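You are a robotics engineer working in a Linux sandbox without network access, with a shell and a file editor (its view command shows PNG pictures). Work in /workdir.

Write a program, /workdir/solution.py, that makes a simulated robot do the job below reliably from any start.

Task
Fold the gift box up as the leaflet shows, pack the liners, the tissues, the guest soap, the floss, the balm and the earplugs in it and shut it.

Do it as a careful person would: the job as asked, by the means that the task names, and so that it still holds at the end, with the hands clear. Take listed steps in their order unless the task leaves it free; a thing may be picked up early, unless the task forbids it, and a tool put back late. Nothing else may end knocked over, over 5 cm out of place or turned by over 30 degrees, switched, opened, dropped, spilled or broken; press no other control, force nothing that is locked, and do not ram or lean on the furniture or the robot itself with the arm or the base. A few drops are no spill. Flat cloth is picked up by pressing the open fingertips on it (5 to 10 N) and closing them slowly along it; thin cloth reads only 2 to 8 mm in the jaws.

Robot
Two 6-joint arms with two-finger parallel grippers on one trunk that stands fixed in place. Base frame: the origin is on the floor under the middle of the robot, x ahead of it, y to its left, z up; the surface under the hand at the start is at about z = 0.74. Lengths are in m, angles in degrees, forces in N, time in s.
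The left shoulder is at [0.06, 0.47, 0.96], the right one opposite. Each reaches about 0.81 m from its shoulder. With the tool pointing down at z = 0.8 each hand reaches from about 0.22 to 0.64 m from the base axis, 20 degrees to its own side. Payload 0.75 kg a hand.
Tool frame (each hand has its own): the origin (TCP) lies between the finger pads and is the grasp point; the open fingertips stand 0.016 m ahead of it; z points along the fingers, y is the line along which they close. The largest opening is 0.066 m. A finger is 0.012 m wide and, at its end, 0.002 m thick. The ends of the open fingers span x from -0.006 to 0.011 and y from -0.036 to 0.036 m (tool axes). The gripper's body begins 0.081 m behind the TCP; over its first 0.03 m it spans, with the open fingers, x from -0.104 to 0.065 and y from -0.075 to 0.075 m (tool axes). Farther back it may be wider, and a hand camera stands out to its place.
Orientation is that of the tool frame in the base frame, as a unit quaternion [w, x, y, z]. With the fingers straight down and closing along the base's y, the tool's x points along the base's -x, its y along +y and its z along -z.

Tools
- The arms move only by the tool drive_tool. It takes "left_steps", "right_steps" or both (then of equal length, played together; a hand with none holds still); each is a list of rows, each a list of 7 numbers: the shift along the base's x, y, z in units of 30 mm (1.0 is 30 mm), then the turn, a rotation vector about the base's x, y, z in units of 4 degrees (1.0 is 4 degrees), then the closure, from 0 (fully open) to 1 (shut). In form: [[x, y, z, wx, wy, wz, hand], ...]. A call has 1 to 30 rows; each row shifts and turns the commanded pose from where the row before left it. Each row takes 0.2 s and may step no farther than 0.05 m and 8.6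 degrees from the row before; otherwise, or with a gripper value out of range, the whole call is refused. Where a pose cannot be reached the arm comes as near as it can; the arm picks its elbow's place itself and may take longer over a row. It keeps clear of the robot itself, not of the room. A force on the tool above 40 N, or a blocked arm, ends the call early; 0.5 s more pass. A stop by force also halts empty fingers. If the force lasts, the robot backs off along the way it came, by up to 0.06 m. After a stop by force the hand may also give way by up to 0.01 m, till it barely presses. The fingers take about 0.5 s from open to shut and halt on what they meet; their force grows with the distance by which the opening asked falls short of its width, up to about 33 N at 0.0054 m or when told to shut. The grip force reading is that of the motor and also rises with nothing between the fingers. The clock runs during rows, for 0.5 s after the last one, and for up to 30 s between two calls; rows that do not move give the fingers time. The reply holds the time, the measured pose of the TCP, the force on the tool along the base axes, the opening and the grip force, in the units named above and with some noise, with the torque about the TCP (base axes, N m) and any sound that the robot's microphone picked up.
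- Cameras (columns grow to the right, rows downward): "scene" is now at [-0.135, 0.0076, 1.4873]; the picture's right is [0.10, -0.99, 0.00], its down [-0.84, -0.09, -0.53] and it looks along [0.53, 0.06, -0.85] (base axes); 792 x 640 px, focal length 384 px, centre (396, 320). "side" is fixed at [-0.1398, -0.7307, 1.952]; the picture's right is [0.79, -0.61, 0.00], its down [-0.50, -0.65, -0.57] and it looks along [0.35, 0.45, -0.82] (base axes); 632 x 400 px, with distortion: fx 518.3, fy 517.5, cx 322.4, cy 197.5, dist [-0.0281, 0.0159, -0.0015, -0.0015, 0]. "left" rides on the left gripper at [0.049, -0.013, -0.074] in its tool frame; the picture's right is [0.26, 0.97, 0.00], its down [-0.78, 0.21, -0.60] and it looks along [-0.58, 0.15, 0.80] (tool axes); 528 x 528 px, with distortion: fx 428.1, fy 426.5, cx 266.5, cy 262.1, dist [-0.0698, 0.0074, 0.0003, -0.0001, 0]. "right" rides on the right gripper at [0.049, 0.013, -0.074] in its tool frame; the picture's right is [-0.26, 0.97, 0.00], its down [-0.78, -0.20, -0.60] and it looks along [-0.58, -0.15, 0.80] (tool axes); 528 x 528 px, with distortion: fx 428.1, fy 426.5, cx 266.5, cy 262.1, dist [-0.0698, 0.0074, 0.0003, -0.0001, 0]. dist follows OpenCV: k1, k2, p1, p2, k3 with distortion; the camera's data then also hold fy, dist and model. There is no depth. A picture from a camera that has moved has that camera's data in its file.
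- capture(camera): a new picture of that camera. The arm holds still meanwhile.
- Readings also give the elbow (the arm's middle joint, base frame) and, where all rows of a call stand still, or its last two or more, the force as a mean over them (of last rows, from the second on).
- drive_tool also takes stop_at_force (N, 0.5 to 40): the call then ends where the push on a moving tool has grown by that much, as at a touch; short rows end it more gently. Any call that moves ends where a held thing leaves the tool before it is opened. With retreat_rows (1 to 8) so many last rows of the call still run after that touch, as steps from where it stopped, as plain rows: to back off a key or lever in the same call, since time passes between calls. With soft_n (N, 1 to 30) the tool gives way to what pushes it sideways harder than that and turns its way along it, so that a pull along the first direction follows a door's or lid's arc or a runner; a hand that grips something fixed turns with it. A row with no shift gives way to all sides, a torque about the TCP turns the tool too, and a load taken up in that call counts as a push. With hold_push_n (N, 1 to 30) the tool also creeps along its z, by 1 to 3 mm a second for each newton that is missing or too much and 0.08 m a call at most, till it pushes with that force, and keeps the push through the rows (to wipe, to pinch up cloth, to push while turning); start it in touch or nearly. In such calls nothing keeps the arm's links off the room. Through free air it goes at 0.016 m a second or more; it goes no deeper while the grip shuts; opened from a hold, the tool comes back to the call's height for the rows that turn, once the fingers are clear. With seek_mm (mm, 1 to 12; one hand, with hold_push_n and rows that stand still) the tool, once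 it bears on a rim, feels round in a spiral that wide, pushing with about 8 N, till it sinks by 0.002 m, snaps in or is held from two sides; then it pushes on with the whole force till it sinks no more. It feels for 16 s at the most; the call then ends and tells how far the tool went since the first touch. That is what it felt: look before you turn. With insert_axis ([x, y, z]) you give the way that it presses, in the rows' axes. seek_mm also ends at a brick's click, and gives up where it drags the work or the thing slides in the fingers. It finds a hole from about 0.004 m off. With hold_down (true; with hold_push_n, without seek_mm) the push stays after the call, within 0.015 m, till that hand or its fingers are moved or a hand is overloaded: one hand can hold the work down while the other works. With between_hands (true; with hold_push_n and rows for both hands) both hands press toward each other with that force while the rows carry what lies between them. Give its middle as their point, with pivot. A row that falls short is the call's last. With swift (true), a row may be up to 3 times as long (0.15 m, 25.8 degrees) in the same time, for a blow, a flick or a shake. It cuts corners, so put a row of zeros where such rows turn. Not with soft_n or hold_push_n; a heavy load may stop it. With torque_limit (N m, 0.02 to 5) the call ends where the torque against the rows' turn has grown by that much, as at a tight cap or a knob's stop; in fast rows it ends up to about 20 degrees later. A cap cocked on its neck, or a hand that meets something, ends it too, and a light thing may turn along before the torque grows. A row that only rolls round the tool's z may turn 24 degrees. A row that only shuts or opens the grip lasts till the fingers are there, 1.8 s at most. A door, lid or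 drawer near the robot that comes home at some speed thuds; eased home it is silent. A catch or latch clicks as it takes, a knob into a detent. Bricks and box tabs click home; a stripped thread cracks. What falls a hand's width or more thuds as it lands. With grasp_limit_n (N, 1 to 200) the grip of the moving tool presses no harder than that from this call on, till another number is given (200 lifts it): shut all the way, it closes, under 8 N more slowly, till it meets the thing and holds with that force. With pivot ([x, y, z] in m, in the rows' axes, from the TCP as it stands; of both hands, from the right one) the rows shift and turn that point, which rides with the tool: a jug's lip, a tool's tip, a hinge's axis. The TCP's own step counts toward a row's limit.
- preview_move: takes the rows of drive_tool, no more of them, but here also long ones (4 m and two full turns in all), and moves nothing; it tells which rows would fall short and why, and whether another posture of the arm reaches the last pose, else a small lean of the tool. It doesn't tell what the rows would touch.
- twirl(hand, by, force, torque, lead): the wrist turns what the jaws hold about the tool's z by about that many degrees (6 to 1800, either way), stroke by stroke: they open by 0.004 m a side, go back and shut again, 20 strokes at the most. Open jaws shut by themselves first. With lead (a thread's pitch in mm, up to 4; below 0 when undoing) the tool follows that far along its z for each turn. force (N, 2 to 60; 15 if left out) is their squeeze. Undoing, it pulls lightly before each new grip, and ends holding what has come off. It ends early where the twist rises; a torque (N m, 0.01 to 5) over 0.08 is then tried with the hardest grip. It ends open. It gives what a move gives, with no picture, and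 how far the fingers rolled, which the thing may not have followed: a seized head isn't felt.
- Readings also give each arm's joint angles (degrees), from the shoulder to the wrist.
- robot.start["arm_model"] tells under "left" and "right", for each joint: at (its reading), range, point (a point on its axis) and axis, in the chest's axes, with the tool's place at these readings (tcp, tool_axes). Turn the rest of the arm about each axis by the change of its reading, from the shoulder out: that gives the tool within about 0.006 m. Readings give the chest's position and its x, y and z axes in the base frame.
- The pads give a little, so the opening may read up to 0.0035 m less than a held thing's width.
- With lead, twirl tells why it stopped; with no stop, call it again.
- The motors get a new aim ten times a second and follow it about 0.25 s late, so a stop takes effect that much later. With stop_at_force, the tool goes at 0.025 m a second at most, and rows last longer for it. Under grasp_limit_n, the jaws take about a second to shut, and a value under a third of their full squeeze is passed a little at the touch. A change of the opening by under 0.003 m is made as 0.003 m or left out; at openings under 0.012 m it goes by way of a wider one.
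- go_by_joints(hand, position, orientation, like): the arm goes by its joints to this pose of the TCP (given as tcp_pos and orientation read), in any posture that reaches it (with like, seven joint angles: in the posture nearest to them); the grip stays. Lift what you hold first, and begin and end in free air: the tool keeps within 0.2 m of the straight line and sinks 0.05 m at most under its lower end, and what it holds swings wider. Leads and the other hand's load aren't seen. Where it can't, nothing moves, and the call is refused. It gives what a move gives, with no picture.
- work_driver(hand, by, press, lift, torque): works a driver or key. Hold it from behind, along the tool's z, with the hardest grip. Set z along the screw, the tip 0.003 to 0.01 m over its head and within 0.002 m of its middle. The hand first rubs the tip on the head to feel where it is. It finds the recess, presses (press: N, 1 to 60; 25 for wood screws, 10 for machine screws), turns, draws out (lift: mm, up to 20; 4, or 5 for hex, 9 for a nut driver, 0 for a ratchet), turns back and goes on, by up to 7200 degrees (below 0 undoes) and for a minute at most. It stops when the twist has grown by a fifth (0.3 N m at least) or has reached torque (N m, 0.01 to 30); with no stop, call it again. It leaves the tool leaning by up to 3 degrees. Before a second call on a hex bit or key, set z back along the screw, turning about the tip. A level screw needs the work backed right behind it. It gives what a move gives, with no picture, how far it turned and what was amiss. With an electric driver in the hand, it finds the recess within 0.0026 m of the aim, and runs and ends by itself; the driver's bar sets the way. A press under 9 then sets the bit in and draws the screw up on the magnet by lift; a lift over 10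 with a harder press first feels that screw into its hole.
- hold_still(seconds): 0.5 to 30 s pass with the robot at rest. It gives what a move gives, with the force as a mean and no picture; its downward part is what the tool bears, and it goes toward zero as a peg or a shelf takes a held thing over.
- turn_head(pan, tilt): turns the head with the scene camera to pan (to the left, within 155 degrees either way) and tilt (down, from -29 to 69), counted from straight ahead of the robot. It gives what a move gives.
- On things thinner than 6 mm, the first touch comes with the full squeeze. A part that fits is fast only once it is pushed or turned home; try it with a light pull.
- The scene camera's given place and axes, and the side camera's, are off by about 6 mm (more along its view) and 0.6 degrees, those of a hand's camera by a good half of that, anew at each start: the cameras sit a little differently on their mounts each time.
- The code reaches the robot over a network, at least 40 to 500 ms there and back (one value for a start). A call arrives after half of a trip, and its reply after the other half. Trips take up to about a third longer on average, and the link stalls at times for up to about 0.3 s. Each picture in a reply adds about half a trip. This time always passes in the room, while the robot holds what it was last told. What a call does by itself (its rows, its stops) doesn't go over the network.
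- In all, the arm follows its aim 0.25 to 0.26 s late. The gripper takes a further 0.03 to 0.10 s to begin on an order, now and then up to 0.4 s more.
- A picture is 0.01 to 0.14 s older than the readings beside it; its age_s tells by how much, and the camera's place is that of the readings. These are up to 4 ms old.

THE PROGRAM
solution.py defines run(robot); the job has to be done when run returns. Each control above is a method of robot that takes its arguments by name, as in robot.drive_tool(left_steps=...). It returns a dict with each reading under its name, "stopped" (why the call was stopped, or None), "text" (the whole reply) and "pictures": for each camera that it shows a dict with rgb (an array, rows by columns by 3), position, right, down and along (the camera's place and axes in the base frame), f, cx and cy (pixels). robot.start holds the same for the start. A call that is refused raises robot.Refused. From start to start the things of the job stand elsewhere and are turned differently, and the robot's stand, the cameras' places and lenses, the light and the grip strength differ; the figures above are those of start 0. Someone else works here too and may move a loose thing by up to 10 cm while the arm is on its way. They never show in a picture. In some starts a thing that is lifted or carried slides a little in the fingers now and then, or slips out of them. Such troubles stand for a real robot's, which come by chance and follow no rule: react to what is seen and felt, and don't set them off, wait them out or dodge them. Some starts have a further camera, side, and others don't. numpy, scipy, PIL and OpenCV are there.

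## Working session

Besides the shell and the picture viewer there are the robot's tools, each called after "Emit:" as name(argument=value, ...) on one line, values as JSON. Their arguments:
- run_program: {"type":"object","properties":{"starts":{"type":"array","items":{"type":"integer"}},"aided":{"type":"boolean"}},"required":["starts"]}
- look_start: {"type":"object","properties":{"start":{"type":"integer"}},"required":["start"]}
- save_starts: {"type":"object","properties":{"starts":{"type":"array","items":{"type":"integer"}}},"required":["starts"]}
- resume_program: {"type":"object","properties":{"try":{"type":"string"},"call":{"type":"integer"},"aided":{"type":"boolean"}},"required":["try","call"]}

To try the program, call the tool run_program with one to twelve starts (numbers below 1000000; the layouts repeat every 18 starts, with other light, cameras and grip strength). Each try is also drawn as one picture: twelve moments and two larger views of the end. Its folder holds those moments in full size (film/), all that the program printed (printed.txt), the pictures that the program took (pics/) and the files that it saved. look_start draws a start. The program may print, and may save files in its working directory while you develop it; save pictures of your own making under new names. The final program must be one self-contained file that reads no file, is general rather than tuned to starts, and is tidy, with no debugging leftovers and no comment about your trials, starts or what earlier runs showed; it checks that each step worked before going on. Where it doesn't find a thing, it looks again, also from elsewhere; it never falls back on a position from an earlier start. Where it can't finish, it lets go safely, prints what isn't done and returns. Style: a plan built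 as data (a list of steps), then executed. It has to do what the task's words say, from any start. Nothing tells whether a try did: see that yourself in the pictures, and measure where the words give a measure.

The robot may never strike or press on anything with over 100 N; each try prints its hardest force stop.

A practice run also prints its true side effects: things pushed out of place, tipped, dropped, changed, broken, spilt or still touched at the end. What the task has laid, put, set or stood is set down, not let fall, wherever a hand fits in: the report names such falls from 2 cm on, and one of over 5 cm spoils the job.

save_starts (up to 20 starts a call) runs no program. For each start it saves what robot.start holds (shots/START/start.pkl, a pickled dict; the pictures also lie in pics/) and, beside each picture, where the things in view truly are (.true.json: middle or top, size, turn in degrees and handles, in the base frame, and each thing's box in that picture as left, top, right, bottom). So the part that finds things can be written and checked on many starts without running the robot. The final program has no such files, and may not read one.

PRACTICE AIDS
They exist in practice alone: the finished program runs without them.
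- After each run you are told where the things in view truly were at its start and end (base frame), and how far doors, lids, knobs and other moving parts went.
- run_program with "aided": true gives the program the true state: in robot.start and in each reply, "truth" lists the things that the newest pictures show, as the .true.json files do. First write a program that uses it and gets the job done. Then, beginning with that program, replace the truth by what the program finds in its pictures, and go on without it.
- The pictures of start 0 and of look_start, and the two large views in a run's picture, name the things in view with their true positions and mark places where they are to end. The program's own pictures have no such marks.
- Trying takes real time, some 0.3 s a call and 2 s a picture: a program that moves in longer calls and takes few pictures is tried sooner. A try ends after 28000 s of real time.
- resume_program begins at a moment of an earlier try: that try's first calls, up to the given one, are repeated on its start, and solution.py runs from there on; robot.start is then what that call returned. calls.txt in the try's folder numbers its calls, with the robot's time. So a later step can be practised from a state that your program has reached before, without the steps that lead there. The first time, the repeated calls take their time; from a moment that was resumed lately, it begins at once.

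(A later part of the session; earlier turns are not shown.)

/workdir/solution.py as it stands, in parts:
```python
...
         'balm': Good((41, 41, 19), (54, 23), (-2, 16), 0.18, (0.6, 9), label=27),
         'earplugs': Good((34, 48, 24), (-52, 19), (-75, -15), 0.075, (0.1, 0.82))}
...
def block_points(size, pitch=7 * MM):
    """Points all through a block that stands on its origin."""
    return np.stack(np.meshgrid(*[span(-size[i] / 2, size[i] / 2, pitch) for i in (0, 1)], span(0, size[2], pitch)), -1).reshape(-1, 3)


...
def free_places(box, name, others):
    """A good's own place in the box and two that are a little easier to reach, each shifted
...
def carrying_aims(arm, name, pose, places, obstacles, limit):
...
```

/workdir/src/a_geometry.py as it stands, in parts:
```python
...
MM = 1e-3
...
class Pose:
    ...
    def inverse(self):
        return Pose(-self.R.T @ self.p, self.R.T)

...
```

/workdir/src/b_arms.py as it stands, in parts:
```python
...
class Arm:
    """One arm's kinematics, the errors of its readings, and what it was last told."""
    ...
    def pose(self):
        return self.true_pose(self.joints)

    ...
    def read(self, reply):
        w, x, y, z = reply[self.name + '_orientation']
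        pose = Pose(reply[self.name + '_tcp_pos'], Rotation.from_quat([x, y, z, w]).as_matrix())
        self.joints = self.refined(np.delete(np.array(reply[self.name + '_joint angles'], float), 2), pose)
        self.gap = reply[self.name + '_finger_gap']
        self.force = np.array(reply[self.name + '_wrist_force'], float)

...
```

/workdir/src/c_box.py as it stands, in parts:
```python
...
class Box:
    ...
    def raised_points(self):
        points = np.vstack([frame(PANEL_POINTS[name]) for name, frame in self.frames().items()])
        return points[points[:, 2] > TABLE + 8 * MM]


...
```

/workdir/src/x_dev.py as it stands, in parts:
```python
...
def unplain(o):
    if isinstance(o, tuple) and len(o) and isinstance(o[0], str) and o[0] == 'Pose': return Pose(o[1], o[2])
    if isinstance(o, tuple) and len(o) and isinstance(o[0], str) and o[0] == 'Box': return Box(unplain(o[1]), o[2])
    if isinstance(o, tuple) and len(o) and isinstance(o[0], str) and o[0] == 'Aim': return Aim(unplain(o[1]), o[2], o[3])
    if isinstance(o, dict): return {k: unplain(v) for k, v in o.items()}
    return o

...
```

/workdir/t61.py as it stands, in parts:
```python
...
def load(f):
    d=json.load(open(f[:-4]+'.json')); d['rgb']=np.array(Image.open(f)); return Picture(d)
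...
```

View /workdir/runs/123_start225/film.png

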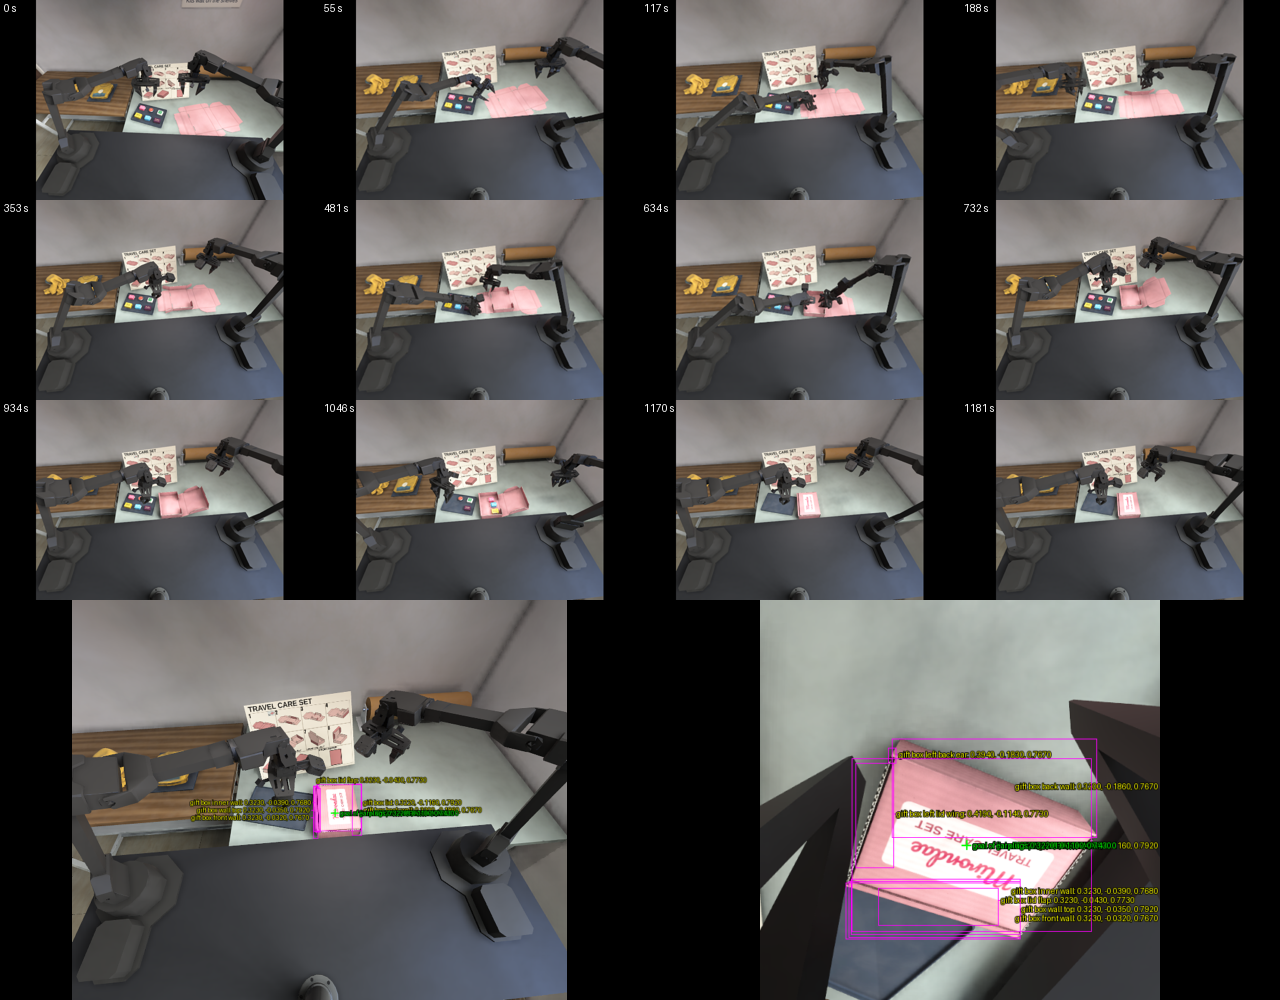

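```bash
cd /workdir; cat > t81.py <<'E'
exec(open('t64.py').read().split("if __name__")[0])
for run in ('123_start225','123_start214','123_start231','123_start211'):
  for k,name in list(enumerate(GOODS))[3:]:
    S=unplain(pickle.load(open(f'runs/{run}/s{17+k}.state','rb'))); L=Arm('left'); L.__dict__.update(S['arms']['left']); J=S['job']; box=J['box']; G=J['goods']
    others=[p(block_points(GOODS[o].size)) for o,p in G.items() if o!=name]; places=free_places(box,name,others)
    take,put=carrying_aims(L,name,G[name],places,np.vstack([box.raised_points(),*others]),.55)
    e=box.pose.inverse()@put.pose@take.pose.inverse()@G[name]; S2=unplain(pickle.load(open(f'runs/{run}/s{18+k}.state','rb')))
    print(run[-3:],name[:5],[np.round(box.pose.inverse()(p.p)[:2]/MM).astype(int).tolist() for p in places],'plan',np.round(e.p/MM),'got',np.round(S2['job']['packed'][name].p[:2]/MM),'lean take %.0f put %.0f'%tuple(np.degrees(np.arccos(-a.pose.R[2,2])) for a in (take,put)),'box moved',np.round((S2['job']['box'].pose.p-box.pose.p)[:2]/MM))
E
python3 t81.py; cat src/a_geometry.py; sed -n 1,94p src/b_arms.py
```

```text
225 floss [[-3, 18], [3, 24], [-3, 27]] plan [-3. 18.  3.] got [-6. 20.] lean take 15 put 15 box moved [0. 0.]
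225 balm [[51, 27], [52, 28], [50, 33]] plan [51. 27.  3.] got [50. 27.] lean take 20 put 20 box moved [0. 0.]
225 earpl [[-51, 33], [-51, 33], [-51, 33]] plan [-51.  33.   3.] got [-55.  36.] lean take 5 put 5 box moved [0. 0.]
214 floss [[-3, 18], [-1, 22], [-3, 27]] plan [-3. 18.  3.] got [-5. 20.] lean take 10 put 10 box moved [0. 0.]
214 balm [[54, 30], [51, 30], [50, 33]] plan [54. 30.  3.] got [54. 32.] lean take 15 put 15 box moved [0. 0.]
214 earpl [[-57, 27], [-57, 27], [-57, 27]] plan [-57.  27.   3.] got [-58.  32.] lean take 0 put 0 box moved [0. 0.]
231 floss [[0, 21], [-1, 22], [-3, 27]] plan [ 0. 21.  3.] got [ 1. 20.] lean take 10 put 10 box moved [-1.  2.]
231 balm [[57, 24], [48, 30], [48, 30]] plan [57. 24.  7.] got [58. 26.] lean take 5 put 15 box moved [3. 1.]
231 earpl [[-54, 21], [-51, 27], [-51, 27]] plan [-54.  21.   3.] got [-52.  22.] lean take 0 put 0 box moved [0. 0.]
211 floss [[0, 18], [-1, 22], [-3, 27]] plan [ 0. 18.  3.] got [-3. 22.] lean take 10 put 10 box moved [0. 0.]
211 balm [[54, 27], [52, 28], [54, 33]] plan [54. 27.  7.] got [52. 30.] lean take 5 put 15 box moved [0. 0.]
211 earpl [[-48, 24], [-48, 24], [-48, 24]] plan [-48.  24.   3.] got [-49.  26.] lean take 5 put 5 box moved [0. 0.]
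import contextlib
import functools
import itertools
import re
from collections import namedtuple

import cv2
import numpy as np
from scipy.ndimage import gaussian_filter, map_coordinates, maximum_filter1d
from scipy.optimize import least_squares
from scipy.spatial import ConvexHull, cKDTree
from scipy.spatial.transform import Rotation

# ---------------------------------------------------------------- geometry

MM = 1e-3
TABLE = 0.74
DECK_FRONT, DECK_TOP = 0.18, 0.833      # the plate on which the arms stand
UP = np.array([0.0, 0.0, 1.0])
DOWN = np.diag([-1.0, 1.0, -1.0])


class Trouble(Exception):
    """A step did not work and could not be put right."""


def unit(v):
    v = np.asarray(v, float)
    return v / (np.linalg.norm(v, axis=-1, keepdims=True) + 1e-12)


def turn(axis, degrees):
    """Rotation matrix about a unit axis."""
    x, y, z = axis
    c, s = np.cos(np.radians(degrees)), np.sin(np.radians(degrees))
    k = 1 - c
    return np.array([[c + x * x * k, x * y * k - z * s, x * z * k + y * s],
                     [x * y * k + z * s, c + y * y * k, y * z * k - x * s],
                     [x * z * k - y * s, y * z * k + x * s, c + z * z * k]])


def rot_x(degrees):
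    return turn((1, 0, 0), degrees)


def rot_y(degrees):
    return turn((0, 1, 0), degrees)


def rot_z(degrees):
    return turn((0, 0, 1), degrees)


def from_vector(degrees):
    size = float(np.linalg.norm(degrees))
    return turn(np.asarray(degrees) / size, size) if size > 1e-12 else np.eye(3)


def to_vector(matrix):
    return Rotation.from_matrix(matrix).as_rotvec(degrees=True)


def wrap(degrees, period=360.0):
    return (degrees + period / 2) % period - period / 2


def span(first, last, step):
    return np.linspace(first, last, int(np.ceil(abs(last - first) / step)) + 1)


class Pose:
    """A frame: its origin p and its axes, the columns of R."""

    def __init__(self, p=(0, 0, 0), R=None):
        self.p = np.array(p, float)
        self.R = np.eye(3) if R is None else np.array(R, float)

    def __matmul__(self, other):
        return Pose(self.p + self.R @ other.p, self.R @ other.R)

    def __call__(self, points):
        return np.asarray(points, float) @ self.R.T + self.p

    def inverse(self):
        return Pose(-self.R.T @ self.p, self.R.T)

    def shifted(self, by):
        return Pose(self.p + by, self.R)

    def toward(self, other, share):
        swing = to_vector(other.R @ self.R.T)
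        return Pose(self.p + share * (other.p - self.p), from_vector(share * swing) @ self.R)

    def gap(self, other):
        """Distance and angle to another frame."""
        return np.linalg.norm(other.p - self.p), np.linalg.norm(to_vector(other.R @ self.R.T))


def about(point, axis, degrees):
    """The motion that turns about a line."""
    R = turn(axis, degrees)
    return Pose(np.asarray(point) - R @ point, R)


def on_table(x, y, yaw):
    return Pose((x, y, TABLE), rot_z(yaw))


def yaw_of(pose):
    return np.degrees(np.arctan2(pose.R[1, 0], pose.R[0, 0]))


# -------------------------------------------------------------------- arms

UPPER_ARM = np.array([0.0596, 0.0, 0.3])
FOREARM, WRIST_TO_TCP = 0.3, 0.1998
JOINT_RANGE = np.array([[-175, 175], [-104, 70], [2, 178], [-175, 175], [-105, 126], [-175, 175]])
SAG = np.array([0.0, 0.21, 0.09, 1.1, 0.9, 0.0])           # degrees per N m of gravity load
FRICTION = np.array([0.19, 0.38, 0.42, 0.22, 0.28, 0.2])   # dead band in degrees, unloaded
FRICTION_PER_LOAD = np.array([0.0, 0.12, 0.0, 0.0, 0.0, 0.0])
FLEX = np.array([0.0, 0.0, 0.0, 0.25, 0.3, 0.0])           # unread bending, degrees per N m
YIELD = np.array([0.37, 0.22, 0.12, 0.65, 0.5, 1.0])       # degrees per N m that the hand exerts
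OPENING = 0.066
FINGERTIP = np.array([2.6, 33.1, 16.5]) * MM               # middle of an open finger's end


class Aim:
    """What a hand is to do: its pose, the gap of its fingers, and the force with which it pushes."""

    def __init__(self, pose, gap, push=(0, 0, 0)):
        self.pose, self.gap, self.push = pose, gap, np.array(push, float)

    def toward(self, other, share):
        return Aim(self.pose.toward(other.pose, share), other.gap, self.push + share * (other.push - self.push))

    def shifted(self, by):
        return Aim(self.pose.shifted(by), self.gap, self.push)

    def backed(self, distance):
        return self.shifted(-distance * self.pose.R[:, 2])

    def pushing(self, push):
        return Aim(self.pose, self.gap, push)

    def opened(self, gap):
        return Aim(self.pose, gap, self.push)

    def rows_to(self, other, step, swing):
        distance, angle = self.pose.gap(other.pose)
        return max(1, int(np.ceil(max(distance / step, angle / swing, np.linalg.norm(other.push - self.push) / 4) - 1e-6)))


class Arm:
    """One arm's kinematics, the errors of its readings, and what it was last told."""

    def __init__(self, name):
        self.name = name
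        self.side = s = 1 if name == 'left' else -1
        self.shoulder = np.array([0.06, 0.47 * s, 0.96])
        axes = [[0.2558 * s, 0.9667, 0], [-0.7755, 0.2052 * s, -0.597], [-0.5771, 0.1526 * s, 0.8023]]
        self.drawn_mount = Pose((0.0485, -0.0129 * s, -0.0741), Rotation.from_matrix(np.transpose(axes)).as_matrix())
        self.errors = np.zeros(17)      # joint offsets; camera turn and shift; base shift and tilt (degrees, mm)
        self.joints = np.zeros(6)       # as last read
        self.told = Pose()              # the commanded pose, in the robot's own terms
        self.sure = False               # whether that pose is known exactly
        self.aim = Aim(Pose(), OPENING)
        self.meant = np.zeros(6)        # joint angles that the last command was to bring about
        self.drift = np.zeros(6)        # the way each joint last moved
        self.gap = OPENING
        self.force = np.zeros(3)

    def chain(self, q):
        """Points on the joints' axes, the axes, and the tool's pose."""
        s = self.side
        R = rot_z(-s * q[0])
        axes = [np.array([0, 0, -s]), R[:, 1], R[:, 1]]
        R = R @ rot_y(q[1])
        elbow = self.shoulder + R @ UPPER_ARM
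        R = R @ rot_y(q[2])
        wrist = elbow + FOREARM * R[:, 2]
        axes.append(-s * R[:, 2])
        R = R @ rot_z(-s * q[3])
        axes.append(R[:, 1])
        R = R @ rot_y(q[4]) @ rot_z(-s * q[5])
        axes.append(-s * R[:, 2])
        points = np.array([self.shoulder, self.shoulder, elbow, wrist, wrist, wrist])
        return points, np.array(axes), Pose(wrist + WRIST_TO_TCP * R[:, 2], R)

    def forward(self, q):
        return self.chain(q)[2]

    def inverse(self, pose):
        """Elbow-up joint angles for a pose; one out of reach gives the arm stretched as far as keeps its elbow up."""
        s = self.side
        w = pose.p - WRIST_TO_TCP * pose.R[:, 2] - self.shoulder
        a, b = np.linalg.norm(UPPER_ARM), FOREARM
        d = min(np.linalg.norm(w), a + b - 0.004)
        heading = np.degrees(np.arctan2(w[1], w[0]))
        upper = np.arctan2(np.hypot(w[0], w[1]), w[2]) - np.arccos((a * a + d * d - b * b) / (2 * a * d))
        fore = np.degrees(upper + np.pi - np.arccos((a * a + b * b - d * d) / (2 * a * b)))
        lift = np.degrees(upper - np.arctan2(UPPER_ARM[0], UPPER_ARM[2]))
        M = (rot_z(heading) @ rot_y(fore)).T @ pose.R
        roll = np.degrees(np.arctan2(M[1, 2], M[0, 2]))
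        bend = np.degrees(np.arccos(np.clip(M[2, 2], -1, 1)))
        spin = np.degrees(np.arctan2(M[2, 1], -M[2, 0]))
```

```bash
cd /workdir; cat src/[a-w]*_*.py > /tmp/final.py; python3 - <<'E'
import ast,re,collections
s=open('/tmp/final.py').read(); t=ast.parse(s)
names=[]
for n in ast.walk(t):
    if isinstance(n,(ast.FunctionDef,ast.ClassDef)): names.append(n.name)
for n in t.body:
    if isinstance(n,ast.Assign):
        for x in n.targets: names+= [y.id for y in ast.walk(x) if isinstance(y,ast.Name)]
    if isinstance(n,(ast.Import,ast.ImportFrom)): names+=[a.asname or a.name for a in n.names]
print('unused',[n for n in set(names) if len(re.findall(r'\b'+n+r'\b',s))<2])
attrs=collections.Counter(re.findall(r'\.(\w+)',s)); print('attrs once',[a for a in set(re.findall(r'self\.(\w+)',s)) if attrs[a]<2])
for f in ast.walk(t):
    if isinstance(f,ast.FunctionDef):
        st={y.id for y in ast.walk(f) if isinstance(y,ast.Name) and isinstance(y.ctx,ast.Store)}|{a.arg for a in f.args.args}
        ld={y.id for y in ast.walk(f) if isinstance(y,ast.Name) and isinstance(y.ctx,ast.Load)}
        if st-ld-{'_','self'}: print(f.name,st-ld-{'_','self'})
print(len(s.splitlines()),max(map(len,s.splitlines())),[ (i+1,len(l)) for i,l in enumerate(s.splitlines()) if len(l)>160])
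print([l.strip() for l in s.splitlines() if re.search(r'print\(|open\(|trial|start \d|layout|earlier|debug',l)])
E
grep -n "#" /tmp/final.py | cut -c1-200 | sed 's/^\([0-9]*\):.*#/\1 #/' | head -70
```

```text
unused ['rot_x', 'HEIGHT', '__matmul__', '__call__', 'on_plane']
attrs once ['let_go', 'moved_since', 'add_rows', 'go_over', 'make_out', 'drag', 'play', 'carry', 'hidden']
at {'press'}
2095 170 [(1201, 170)]
["print(f'{step.words}: {trouble}')", "print('Not done: ' + '; '.join(left.words for left in plan[number:]))", "print('The box is folded, packed and shut.')"]
14 # ---------------------------------------------------------------- geometry
18 # the plate on which the arms stand
113 # -------------------------------------------------------------------- arms
118 # degrees per N m of gravity load
119 # dead band in degrees, unloaded
121 # unread bending, degrees per N m
122 # degrees per N m that the hand exerts
124 # middle of an open finger's end
162 # joint offsets; camera turn and shift; base shift and tilt (degrees, mm)
163 # as last read
164 # the commanded pose, in the robot's own terms
165 # whether that pose is known exactly
167 # joint angles that the last command was to bring about
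168 # the way each joint last moved
368 # ----------------------------------------------------------------- the box
369 # Box frame: origin on the table under the floor's middle, y toward the front wall, z up.
370 # Side +1 is the one at +x. Outlines are those of the flat blank, in mm.
505 # ------------------------------------------------------------------- sight
528 # too bright to show the card's colour
565 # overexposed, it shows its colour only where it is shaded
734 # ------------------------------------------------ seeing the half-folded box
773 # which panels each crease moves
946 # ------------------------------------------------------------ hand postures
978 # The gripper's rail, depth camera, hand camera and wrist, as ranges along the tool's axes.
1051 # ------------------------------------------------------- the ways of the hands
1052 # A way is a list of aims. Card springs back, so each crease is bent well past where it is to stay.
1105 # the one that keeps the wrist within its range
1106 # keeps the depth camera off the other hand
1151 # where both creases run alike, the far one spares the wrist some of the turn
1194 # the outer finger keeps above a plane that rises over the tray
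1325 # ---------------------------------------------------------------- the goods
1326 # A good's frame: origin in the middle of its foot, x along the width by which it is taken, y along its length.
1491 # ------------------------------------------------------------------ the job
1493 # a TCP this high passes over the walls
1506 # whether the scene camera makes out the card
1507 # its true pose in its given frame
1508 # each camera's colour cast
1509 # where they were just seen
1510 # where each was last seen or carried to
1511 # the poses, in the box's frame, of those that lie in it
1512 # the grip on the good that is being carried
1514 # how often the step in hand has been tried before
1520 # ---- looking
1602 # it waits till the right hand has left
1652 # ---- moving
1748 # an arm that draws in bears down less
1767 # ---- folding
1785 # the floor bends the ears outward
1839 # wider, it has the inner wall edge on
1916 # ---- packing
1955 # it has twice been found there
2030 # ----------------------------------------------------------------- the plan
```

```bash
cd /workdir; ls src; wc -l src/*.py; grep -n "rot_x\|HEIGHT\b\|on_plane\|\.hidden\|hidden" src/*.py off.py mc2.py | head -40; cat src/[a-w]*_*.py | awk 'length>150{print FILENAME": "FNR": "length}'
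```

```text
a_geometry.py
b_arms.py
c_box.py
d_sight.py
dd_fit.py
e_hands.py
f_ways.py
g_goods.py
h_job.py
i_plan.py
x_dev.py
   111 src/a_geometry.py
   255 src/b_arms.py
   137 src/c_box.py
   229 src/d_sight.py
   212 src/dd_fit.py
   105 src/e_hands.py
   274 src/f_ways.py
   166 src/g_goods.py
   538 src/h_job.py
    68 src/i_plan.py
   167 src/x_dev.py
  2262 total
src/a_geometry.py:42:def rot_x(degrees):
src/c_box.py:7:HALF_WIDTH, HALF_DEPTH, HEIGHT = 101.5 * MM, 76.5 * MM, 51 * MM
src/d_sight.py:39:    def on_plane(self, pixels, height):
src/dd_fit.py:65:        good[good] = ~self.hidden(R, p, picture.pose.p, points[good], panel[good], parent[good])
src/dd_fit.py:71:    def hidden(R, p, eye, points, panel, parent):
-: 1200: 157
-: 1201: 170
-: 1261: 155
-: 1278: 152
-: 1317: 159
-: 1690: 151
-: 1948: 158
```

```bash
cd /workdir; grep -n "def free_places" -A60 src/g_goods.py; grep -n "press" src/f_ways.py
```

```text
114:def free_places(box, name, others):
115-    """A good's own place in the box and two that are a little easier to reach, each shifted
116-    as little as will make room for the fingers among the other goods."""
117-    good = GOODS[name]
118-    taken = cKDTree(box.pose.inverse()(np.vstack([box.pose([1, 1, 0]), *others]))[:, :2])
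119-    footprint = block_points((good.size + [0.018, 0, 0]) * [1, 1, 0])[:, :2]
120-    wishes = [good.place + np.array([-0.4 * np.sign(good.place[0]), 1, 0]) * shift * MM for shift in (0, 5, 10)]
121-    spots = wishes + [np.array([x, y, 3]) * MM for x in range(-57, 58, 3) for y in range(-36, 34, 3)]
122-    room = np.array([min(taken.query(footprint + spot[:2])[0].min(), 0.004) for spot in spots])
123-    return [box.pose @ Pose(spots[np.argmax(50 * room - np.linalg.norm(spots - wish, axis=1))]) for wish in wishes]
124-
125-
126-def good_grip(pose, lean, flip, gap):
127-    """The aim at which the fingers stand low on either side of a good, the wrist leaning along its length."""
128-    return fingertip_at(pose([0, -0.00012 * lean, 7 * MM]), hand_axes(flip * pose.R[:, 0], pose.R[:, 1] * lean), gap=gap)
129-
130-
131-def carrying_aims(arm, name, pose, places, obstacles, limit):
132-    """The grip on a good and the aim that sets it down at one of the places, within reach and with the most room.
133-    The hand keeps short of a limit in x, which rises like a leaning board."""
134-    width, length, _ = GOODS[name].size
135-    obstacles = cKDTree(obstacles)
136-
137-    def room(aim):
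138-        if not arm.follows([aim, aim.backed(0.07), aim.shifted(UP * 0.075)]) or arm.slack(aim.pose) < 0.012:
139-            return -np.inf
140-        points = hand_points(aim)
141-        body = points[:len(GRIPPER_POINTS)]
142-        return min(obstacles.query(body, distance_upper_bound=0.03)[0].min() / 0.018,
143-                   obstacles.query(points[len(body):], distance_upper_bound=0.03)[0].min() / 0.008, deck_clearance(points) / 0.015,
144-                   (limit + 0.57 * (points[:, 2] - TABLE) - points[:, 0]).min() / 0.015 + 1, (body[:, 2].min() - TABLE) / 0.02, 1.0)
145-
146-    @functools.cache
147-    def best_take(flip, lean):
148-        takes = [good_grip(pose @ Pose(R=rot_z(yaw)), lean, flip, min(width + spare, OPENING))
149-                 for yaw in range(0, 360, {'balm': 20, 'floss': 90}.get(name, 180)) for spare in (0.02, 0.012)]
150-        take = max(takes, key=lambda aim: room(aim) + 20 * aim.gap - 0.0005 * abs(arm.joints_for(aim.pose)[5]))
151-        return take, room(take)
152-
153-    best = (-np.inf, None)
154-    for rank, place in enumerate(places):
155-        for flip, lean, tilt in itertools.product((1, -1), range(0, 41, 5), (0, 5, 10, 15)):
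156-            take, take_room = best_take(flip, lean)
157-            tipped = about(place([0, length / 2, 0]), place.R[:, 0], -tilt)
158-            put = Aim(tipped @ good_grip(place, lean, flip, 0).pose, width + 0.006)
159-            score = min(take_room, room(put)) - 0.012 * tilt - 0.003 * lean - 0.07 * rank
160-            if score > best[0]:
161-                best = (score, (take, put))
162-        if best[0] > 0.2:
163-            break
164-    if best[0] < -0.2:
165-        raise Trouble(f'the {name} cannot be reached')
166-    return best[1]
16:    """The ways to press a finger's pad against the far side's edge as it lies flat, and to flick the side up by it."""
32:    """Takes a side by its raised edge, bends it over as far as it goes, and keeps it pressed there for a while."""
133:    """Leans the curled inner wall over with one finger, stands the front wall up with the other, and presses the
184:    def at(angle, back, pull=0.0, press=0.0):
187:    def held(angle, back=0.0, pull=0.0, press=0.0):
188:        return Aim(tipped(angle) @ grip.pose, 0.0, -UP * press - at(angle, back, pull).push)
256:    and presses the lid down."""
273:    press = [(174, 96, 10, 12)] * 2 + [(177, 93, 10, -3)] * 2 + [(180, 90, 10, -10)] * 3
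274:    return lift, pinch, lower, *([at(*key, push=-UP * 3) for key in keys] for keys in (free, press))
```

```bash
cd /workdir; sed -n 36,52p src/a_geometry.py; sed -n 1,14p src/c_box.py; sed -n 25,55p src/d_sight.py; sed -n 170,200p src/f_ways.py; cat src/[a-w]*_*.py | awk 'length>145{print FNR": "$0}'; sed -n 1,40p src/g_goods.py
```

```text
    k = 1 - c
    return np.array([[c + x * x * k, x * y * k - z * s, x * z * k + y * s],
                     [x * y * k + z * s, c + y * y * k, y * z * k - x * s],
                     [x * z * k - y * s, y * z * k + x * s, c + z * z * k]])


def rot_x(degrees):
    return turn((1, 0, 0), degrees)


def rot_y(degrees):
    return turn((0, 1, 0), degrees)


def rot_z(degrees):
    return turn((0, 0, 1), degrees)


# ----------------------------------------------------------------- the box
# Box frame: origin on the table under the floor's middle, y toward the front wall, z up.
# Side +1 is the one at +x. Outlines are those of the flat blank, in mm.

CARD = 3 * MM
HALF_WIDTH, HALF_DEPTH, HEIGHT = 101.5 * MM, 76.5 * MM, 51 * MM


def mirrored(half):
    return half + [(-x, y) for x, y in half[::-1]]


def make_panels():
        self.glare = ((soft[..., 0] > 246) & (soft[..., 1] > 222)).astype(np.uint8)     # too bright to show the card's colour

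    def project(self, points, pose=None):
        pose = pose or self.pose
        q = (np.asarray(points) - pose.p) @ pose.R
        depth = np.maximum(q[..., 2], 1e-3)
        x, y = np.clip(q[..., 0] / depth, -1.6, 1.6), np.clip(q[..., 1] / depth, -1.6, 1.6)
        k1, k2, p1, p2, k3 = self.dist
        r2 = x * x + y * y
        scale = 1 + r2 * (k1 + r2 * (k2 + r2 * k3))
        bent = np.stack([x * scale + 2 * p1 * x * y + p2 * (r2 + 2 * x * x),
                         y * scale + p1 * (r2 + 2 * y * y) + 2 * p2 * x * y], -1)
        return bent * self.focal + self.centre

    def on_plane(self, pixels, height):
        """Where the pixels' rays meet a level plane."""
        matrix = np.array([[self.focal[0], 0, self.centre[0]], [0, self.focal[1], self.centre[1]], [0, 0, 1]])
        flat = cv2.undistortPoints(np.asarray(pixels, float).reshape(-1, 1, 2), matrix, self.dist).reshape(-1, 2)
        rays = np.c_[flat, np.ones(len(flat))] @ self.pose.R.T
        return self.pose.p + rays * ((height - self.pose.p[2]) / np.minimum(rays[:, 2:], -1e-3))

    def shows(self, pixels, margin=3):
        return np.all((pixels > margin) & (pixels < [self.width - 1 - margin, self.height - 1 - margin]), -1)

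    def card_masks(self):
        """Pixels of the card's colour, and dark ones (the robot), behind which anything may be."""
        level = np.percentile(self.bright, 85)
        dark = cv2.morphologyEx((self.bright < 0.42 * level).astype(np.uint8), cv2.MORPH_OPEN, np.ones((5, 5)))
        red, green, blue = np.moveaxis(gaussian_filter(self.rgb, (1, 1, 0)), 2, 0)
        card = (self.red > 9) & (blue - green > -0.55 * (red - green)) & (dark == 0)
        return card, dark > 0
    """The aim that has the flap's edge straight between the fingers."""
    frame = box.frames()['flap']
    R = np.array([np.cross(frame.R[:, 2], frame.R[:, 1]), frame.R[:, 2], frame.R[:, 1]]).T
    return Aim(Pose(frame([0, -0.3123 + depth * MM, CARD / 2]) - R @ (FINGERTIP * [1, 0, 1]), R), gap, -pull * R[:, 2])


def raise_ways(box, grip, tip=20, peak=101):
    """One hand, at its grip on a side, tips the box forward; the other takes the flap, which has come off the table,
    and swings the back wall up by it. The ways to tip, to take, and of both hands while it swings."""
    first = box.folds['back'] - 3

    def tipped(angle):
        return about(box.pose([0, HALF_DEPTH, 0]), box.pose.R[:, 0], -angle)

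    def at(angle, back, pull=0.0, press=0.0):
        return flap_aim(Box(tipped(angle) @ box.pose, {**box.folds, 'back': back}), pull=pull, depth=22)

    def held(angle, back=0.0, pull=0.0, press=0.0):
        return Aim(tipped(angle) @ grip.pose, 0.0, -UP * press - at(angle, back, pull).push)

    start, last = at(tip - 2, first).opened(OPENING), at(0, 50).opened(0.05)
    keys = [[tip - 2, first, 0, 0], [tip - 2, first, 6, 0], [0, 28, 6, 5], [0, 42, 2, 8], [0, peak, 2, 8], [0, peak, 2, 8], [0, 50, 0, 8]]
    counts = (2, 8, 3, 9, 2, 6)
    return ([(grip, 0.015)] + [held(0)] * 4 + [held(angle) for angle in span(0, tip, 3)],
            [start.backed(0.05), (start, 0.015)] + [start.opened(0)] * 4,
            through(held, keys, counts), through(at, keys, counts) + [last] * 3 + [last.backed(0.05)])


def wing_ways(box, s, slope, peak=140):
    """Takes a wing's front corner between the fingers and rolls it over toward the lid."""
    name = 'wing' + SIGN[s]
865:             slope = np.stack([np.sum((picture.project(edges.points + step) - edges.pixels) * edges.across, 1) for step in np.eye(3) * MM], 1) / MM
1074:     touch = [start.shifted(UP * 0.03), (start.shifted(UP * 0.01), 0.02), (at(0, 9 * MM, down=4), 0.004), (at(0, 0, 3, 4), 0.003), at(0, 0, push, 4)]
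1200:     keys = [[front, box.folds['rim'], box.folds['inner'], 24, 30, 0, 0], [leaned, 139 - leaned, 3, 35, 14, 1, 1], [leaned + 2, 137 - leaned, 3, 34, 0, 1, 1],
1201:             [64, 80, 2, 35, 0, 3, 0], [83, 64, 0, 37, 0, 2, 0], [88, 84, 8, 36, 2, 0, 4], [90, 90, 20, 33, 2, 0, 8], [90, 90, 24, 32, 1, 0, 8], [90, 95, 62, 35, 1, 0, 7]]
1261:             [at(angle) for angle in span(first, peak, 7)] + [at(peak)] * 3 + [at(angle) for angle in span(peak, 78, 7)] + [last] * 3 + [last.backed(0.06)])
1278:     return [start.backed(0.05), (start, 0.015)], through(at, keys, (4, 2, 3, 7, 2)) + [at(*keys[-1])] * 10 + [at(22, 27, 3, 0), last, last.backed(0.06)]
1317:     pinch = ([at(raised, flap, 8), at(raised, flap, 0)] + [at(np.interp(angle, [flap, 130], [raised, raised + 10]), angle, -2) for angle in span(flap, 130, 8)]
1690:         self.move({arm: arm.way_to(aim, height) + [(aim.shifted(UP * 0.01), 0.02), (aim, 0.004), aim.shifted(-UP * MM).pushing(-UP * force)]}, **BRISK)
1700:         self.move({arm: arm.way_to(grip, self.height(arm)) + [(grip, 0.015)] + [shut] * 4 + [shut.pushing(-UP * force)]}, grasp_limit_n=200, **BRISK)
1861:             self.move({arm: [astride_aim(self.box, max(gap - 0.003 * k, 0.009), roll).opened(0) for k, roll in enumerate(rolls)]}, grasp_limit_n=200)
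1948:             take, put = carrying_aims(arm, name, self.goods[name], free_places(self.box, name, others), np.vstack([self.box.raised_points(), *others]), limit)

# ---------------------------------------------------------------- the goods
# A good's frame: origin in the middle of its foot, x along the width by which it is taken, y along its length.

class Good:
    """One of the goods: its size and its place in the box (mm), and the colour of its wrapping or else of its label."""

    def __init__(self, size, place, hues, saturation, brightness, label=0):
        self.size, self.place = np.array(size) * MM, np.array([*place, 3]) * MM
        self.hues, self.saturation, self.brightness, self.label = hues, saturation, brightness, label * MM
        self.top = TABLE + CARD + self.size[2]

    def likeness(self, picture, strictness):
        """How much each pixel looks like it, from 0 to 1. A strictness under 1 allows for highlights and glare."""
        hue, saturation, brightness = picture.colours
        like = (np.clip((np.ptp(self.hues) / 2 - np.abs(wrap(hue - np.mean(self.hues)))) / 5 + 0.5, 0, 1)
                * np.clip(4 * (saturation / self.saturation / strictness - 1) + 0.5, 0, 1))
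        if strictness >= 1:
            like = like * (self.brightness[0] < brightness) * (brightness < self.brightness[1])
        elif not self.label:
            like = np.maximum(like * (brightness > 0.25), picture.glare)
        lettering = int(0.022 * picture.focal[0] / (picture.pose.p[2] - TABLE)) | 1
        return cv2.morphologyEx(like.astype(np.float32), cv2.MORPH_CLOSE, np.ones((lettering, lettering)))

    def template(self, yaw, slant, half=50):
        """Its look from above in mm: for its coloured top, against what lies around its sides, which show at a slant."""
        extent = [self.label] * 2 if self.label else self.size[:2]
        top = np.array([[-1, -1], [1, -1], [1, 1], [-1, 1]]) * extent / MM / 2 @ rot_z(yaw)[:2, :2].T + half
        template = np.zeros((2 * half + 1,) * 2, np.float32)
        outline = cv2.convexHull(np.round(16 * np.vstack([top, top + (not self.label) * slant * self.size[2] / MM])).astype(np.int32))
        cv2.polylines(template, [outline], True, -1, 12, shift=4)
        cv2.fillConvexPoly(template, outline, 0.3, shift=4)
        cv2.fillConvexPoly(template, np.round(16 * top).astype(np.int32), 1, shift=4)
        return template / template[template > 0].sum()


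GOODS = {'liners': Good((35, 46, 25), (53, -25), (-66, -10), 0.095, (1.05, 9)),
         'tissues': Good((35, 46, 25), (1, -34), (-195, -145), 0.065, (0.75, 9)),
         'guest soap': Good((36, 50, 20), (-53, -36), (36, 72), 0.11, (0.6, 9)),
         'floss': Good((42, 42, 17), (1, 17), (115, 160), 0.06, (0.35, 9), label=27),
```

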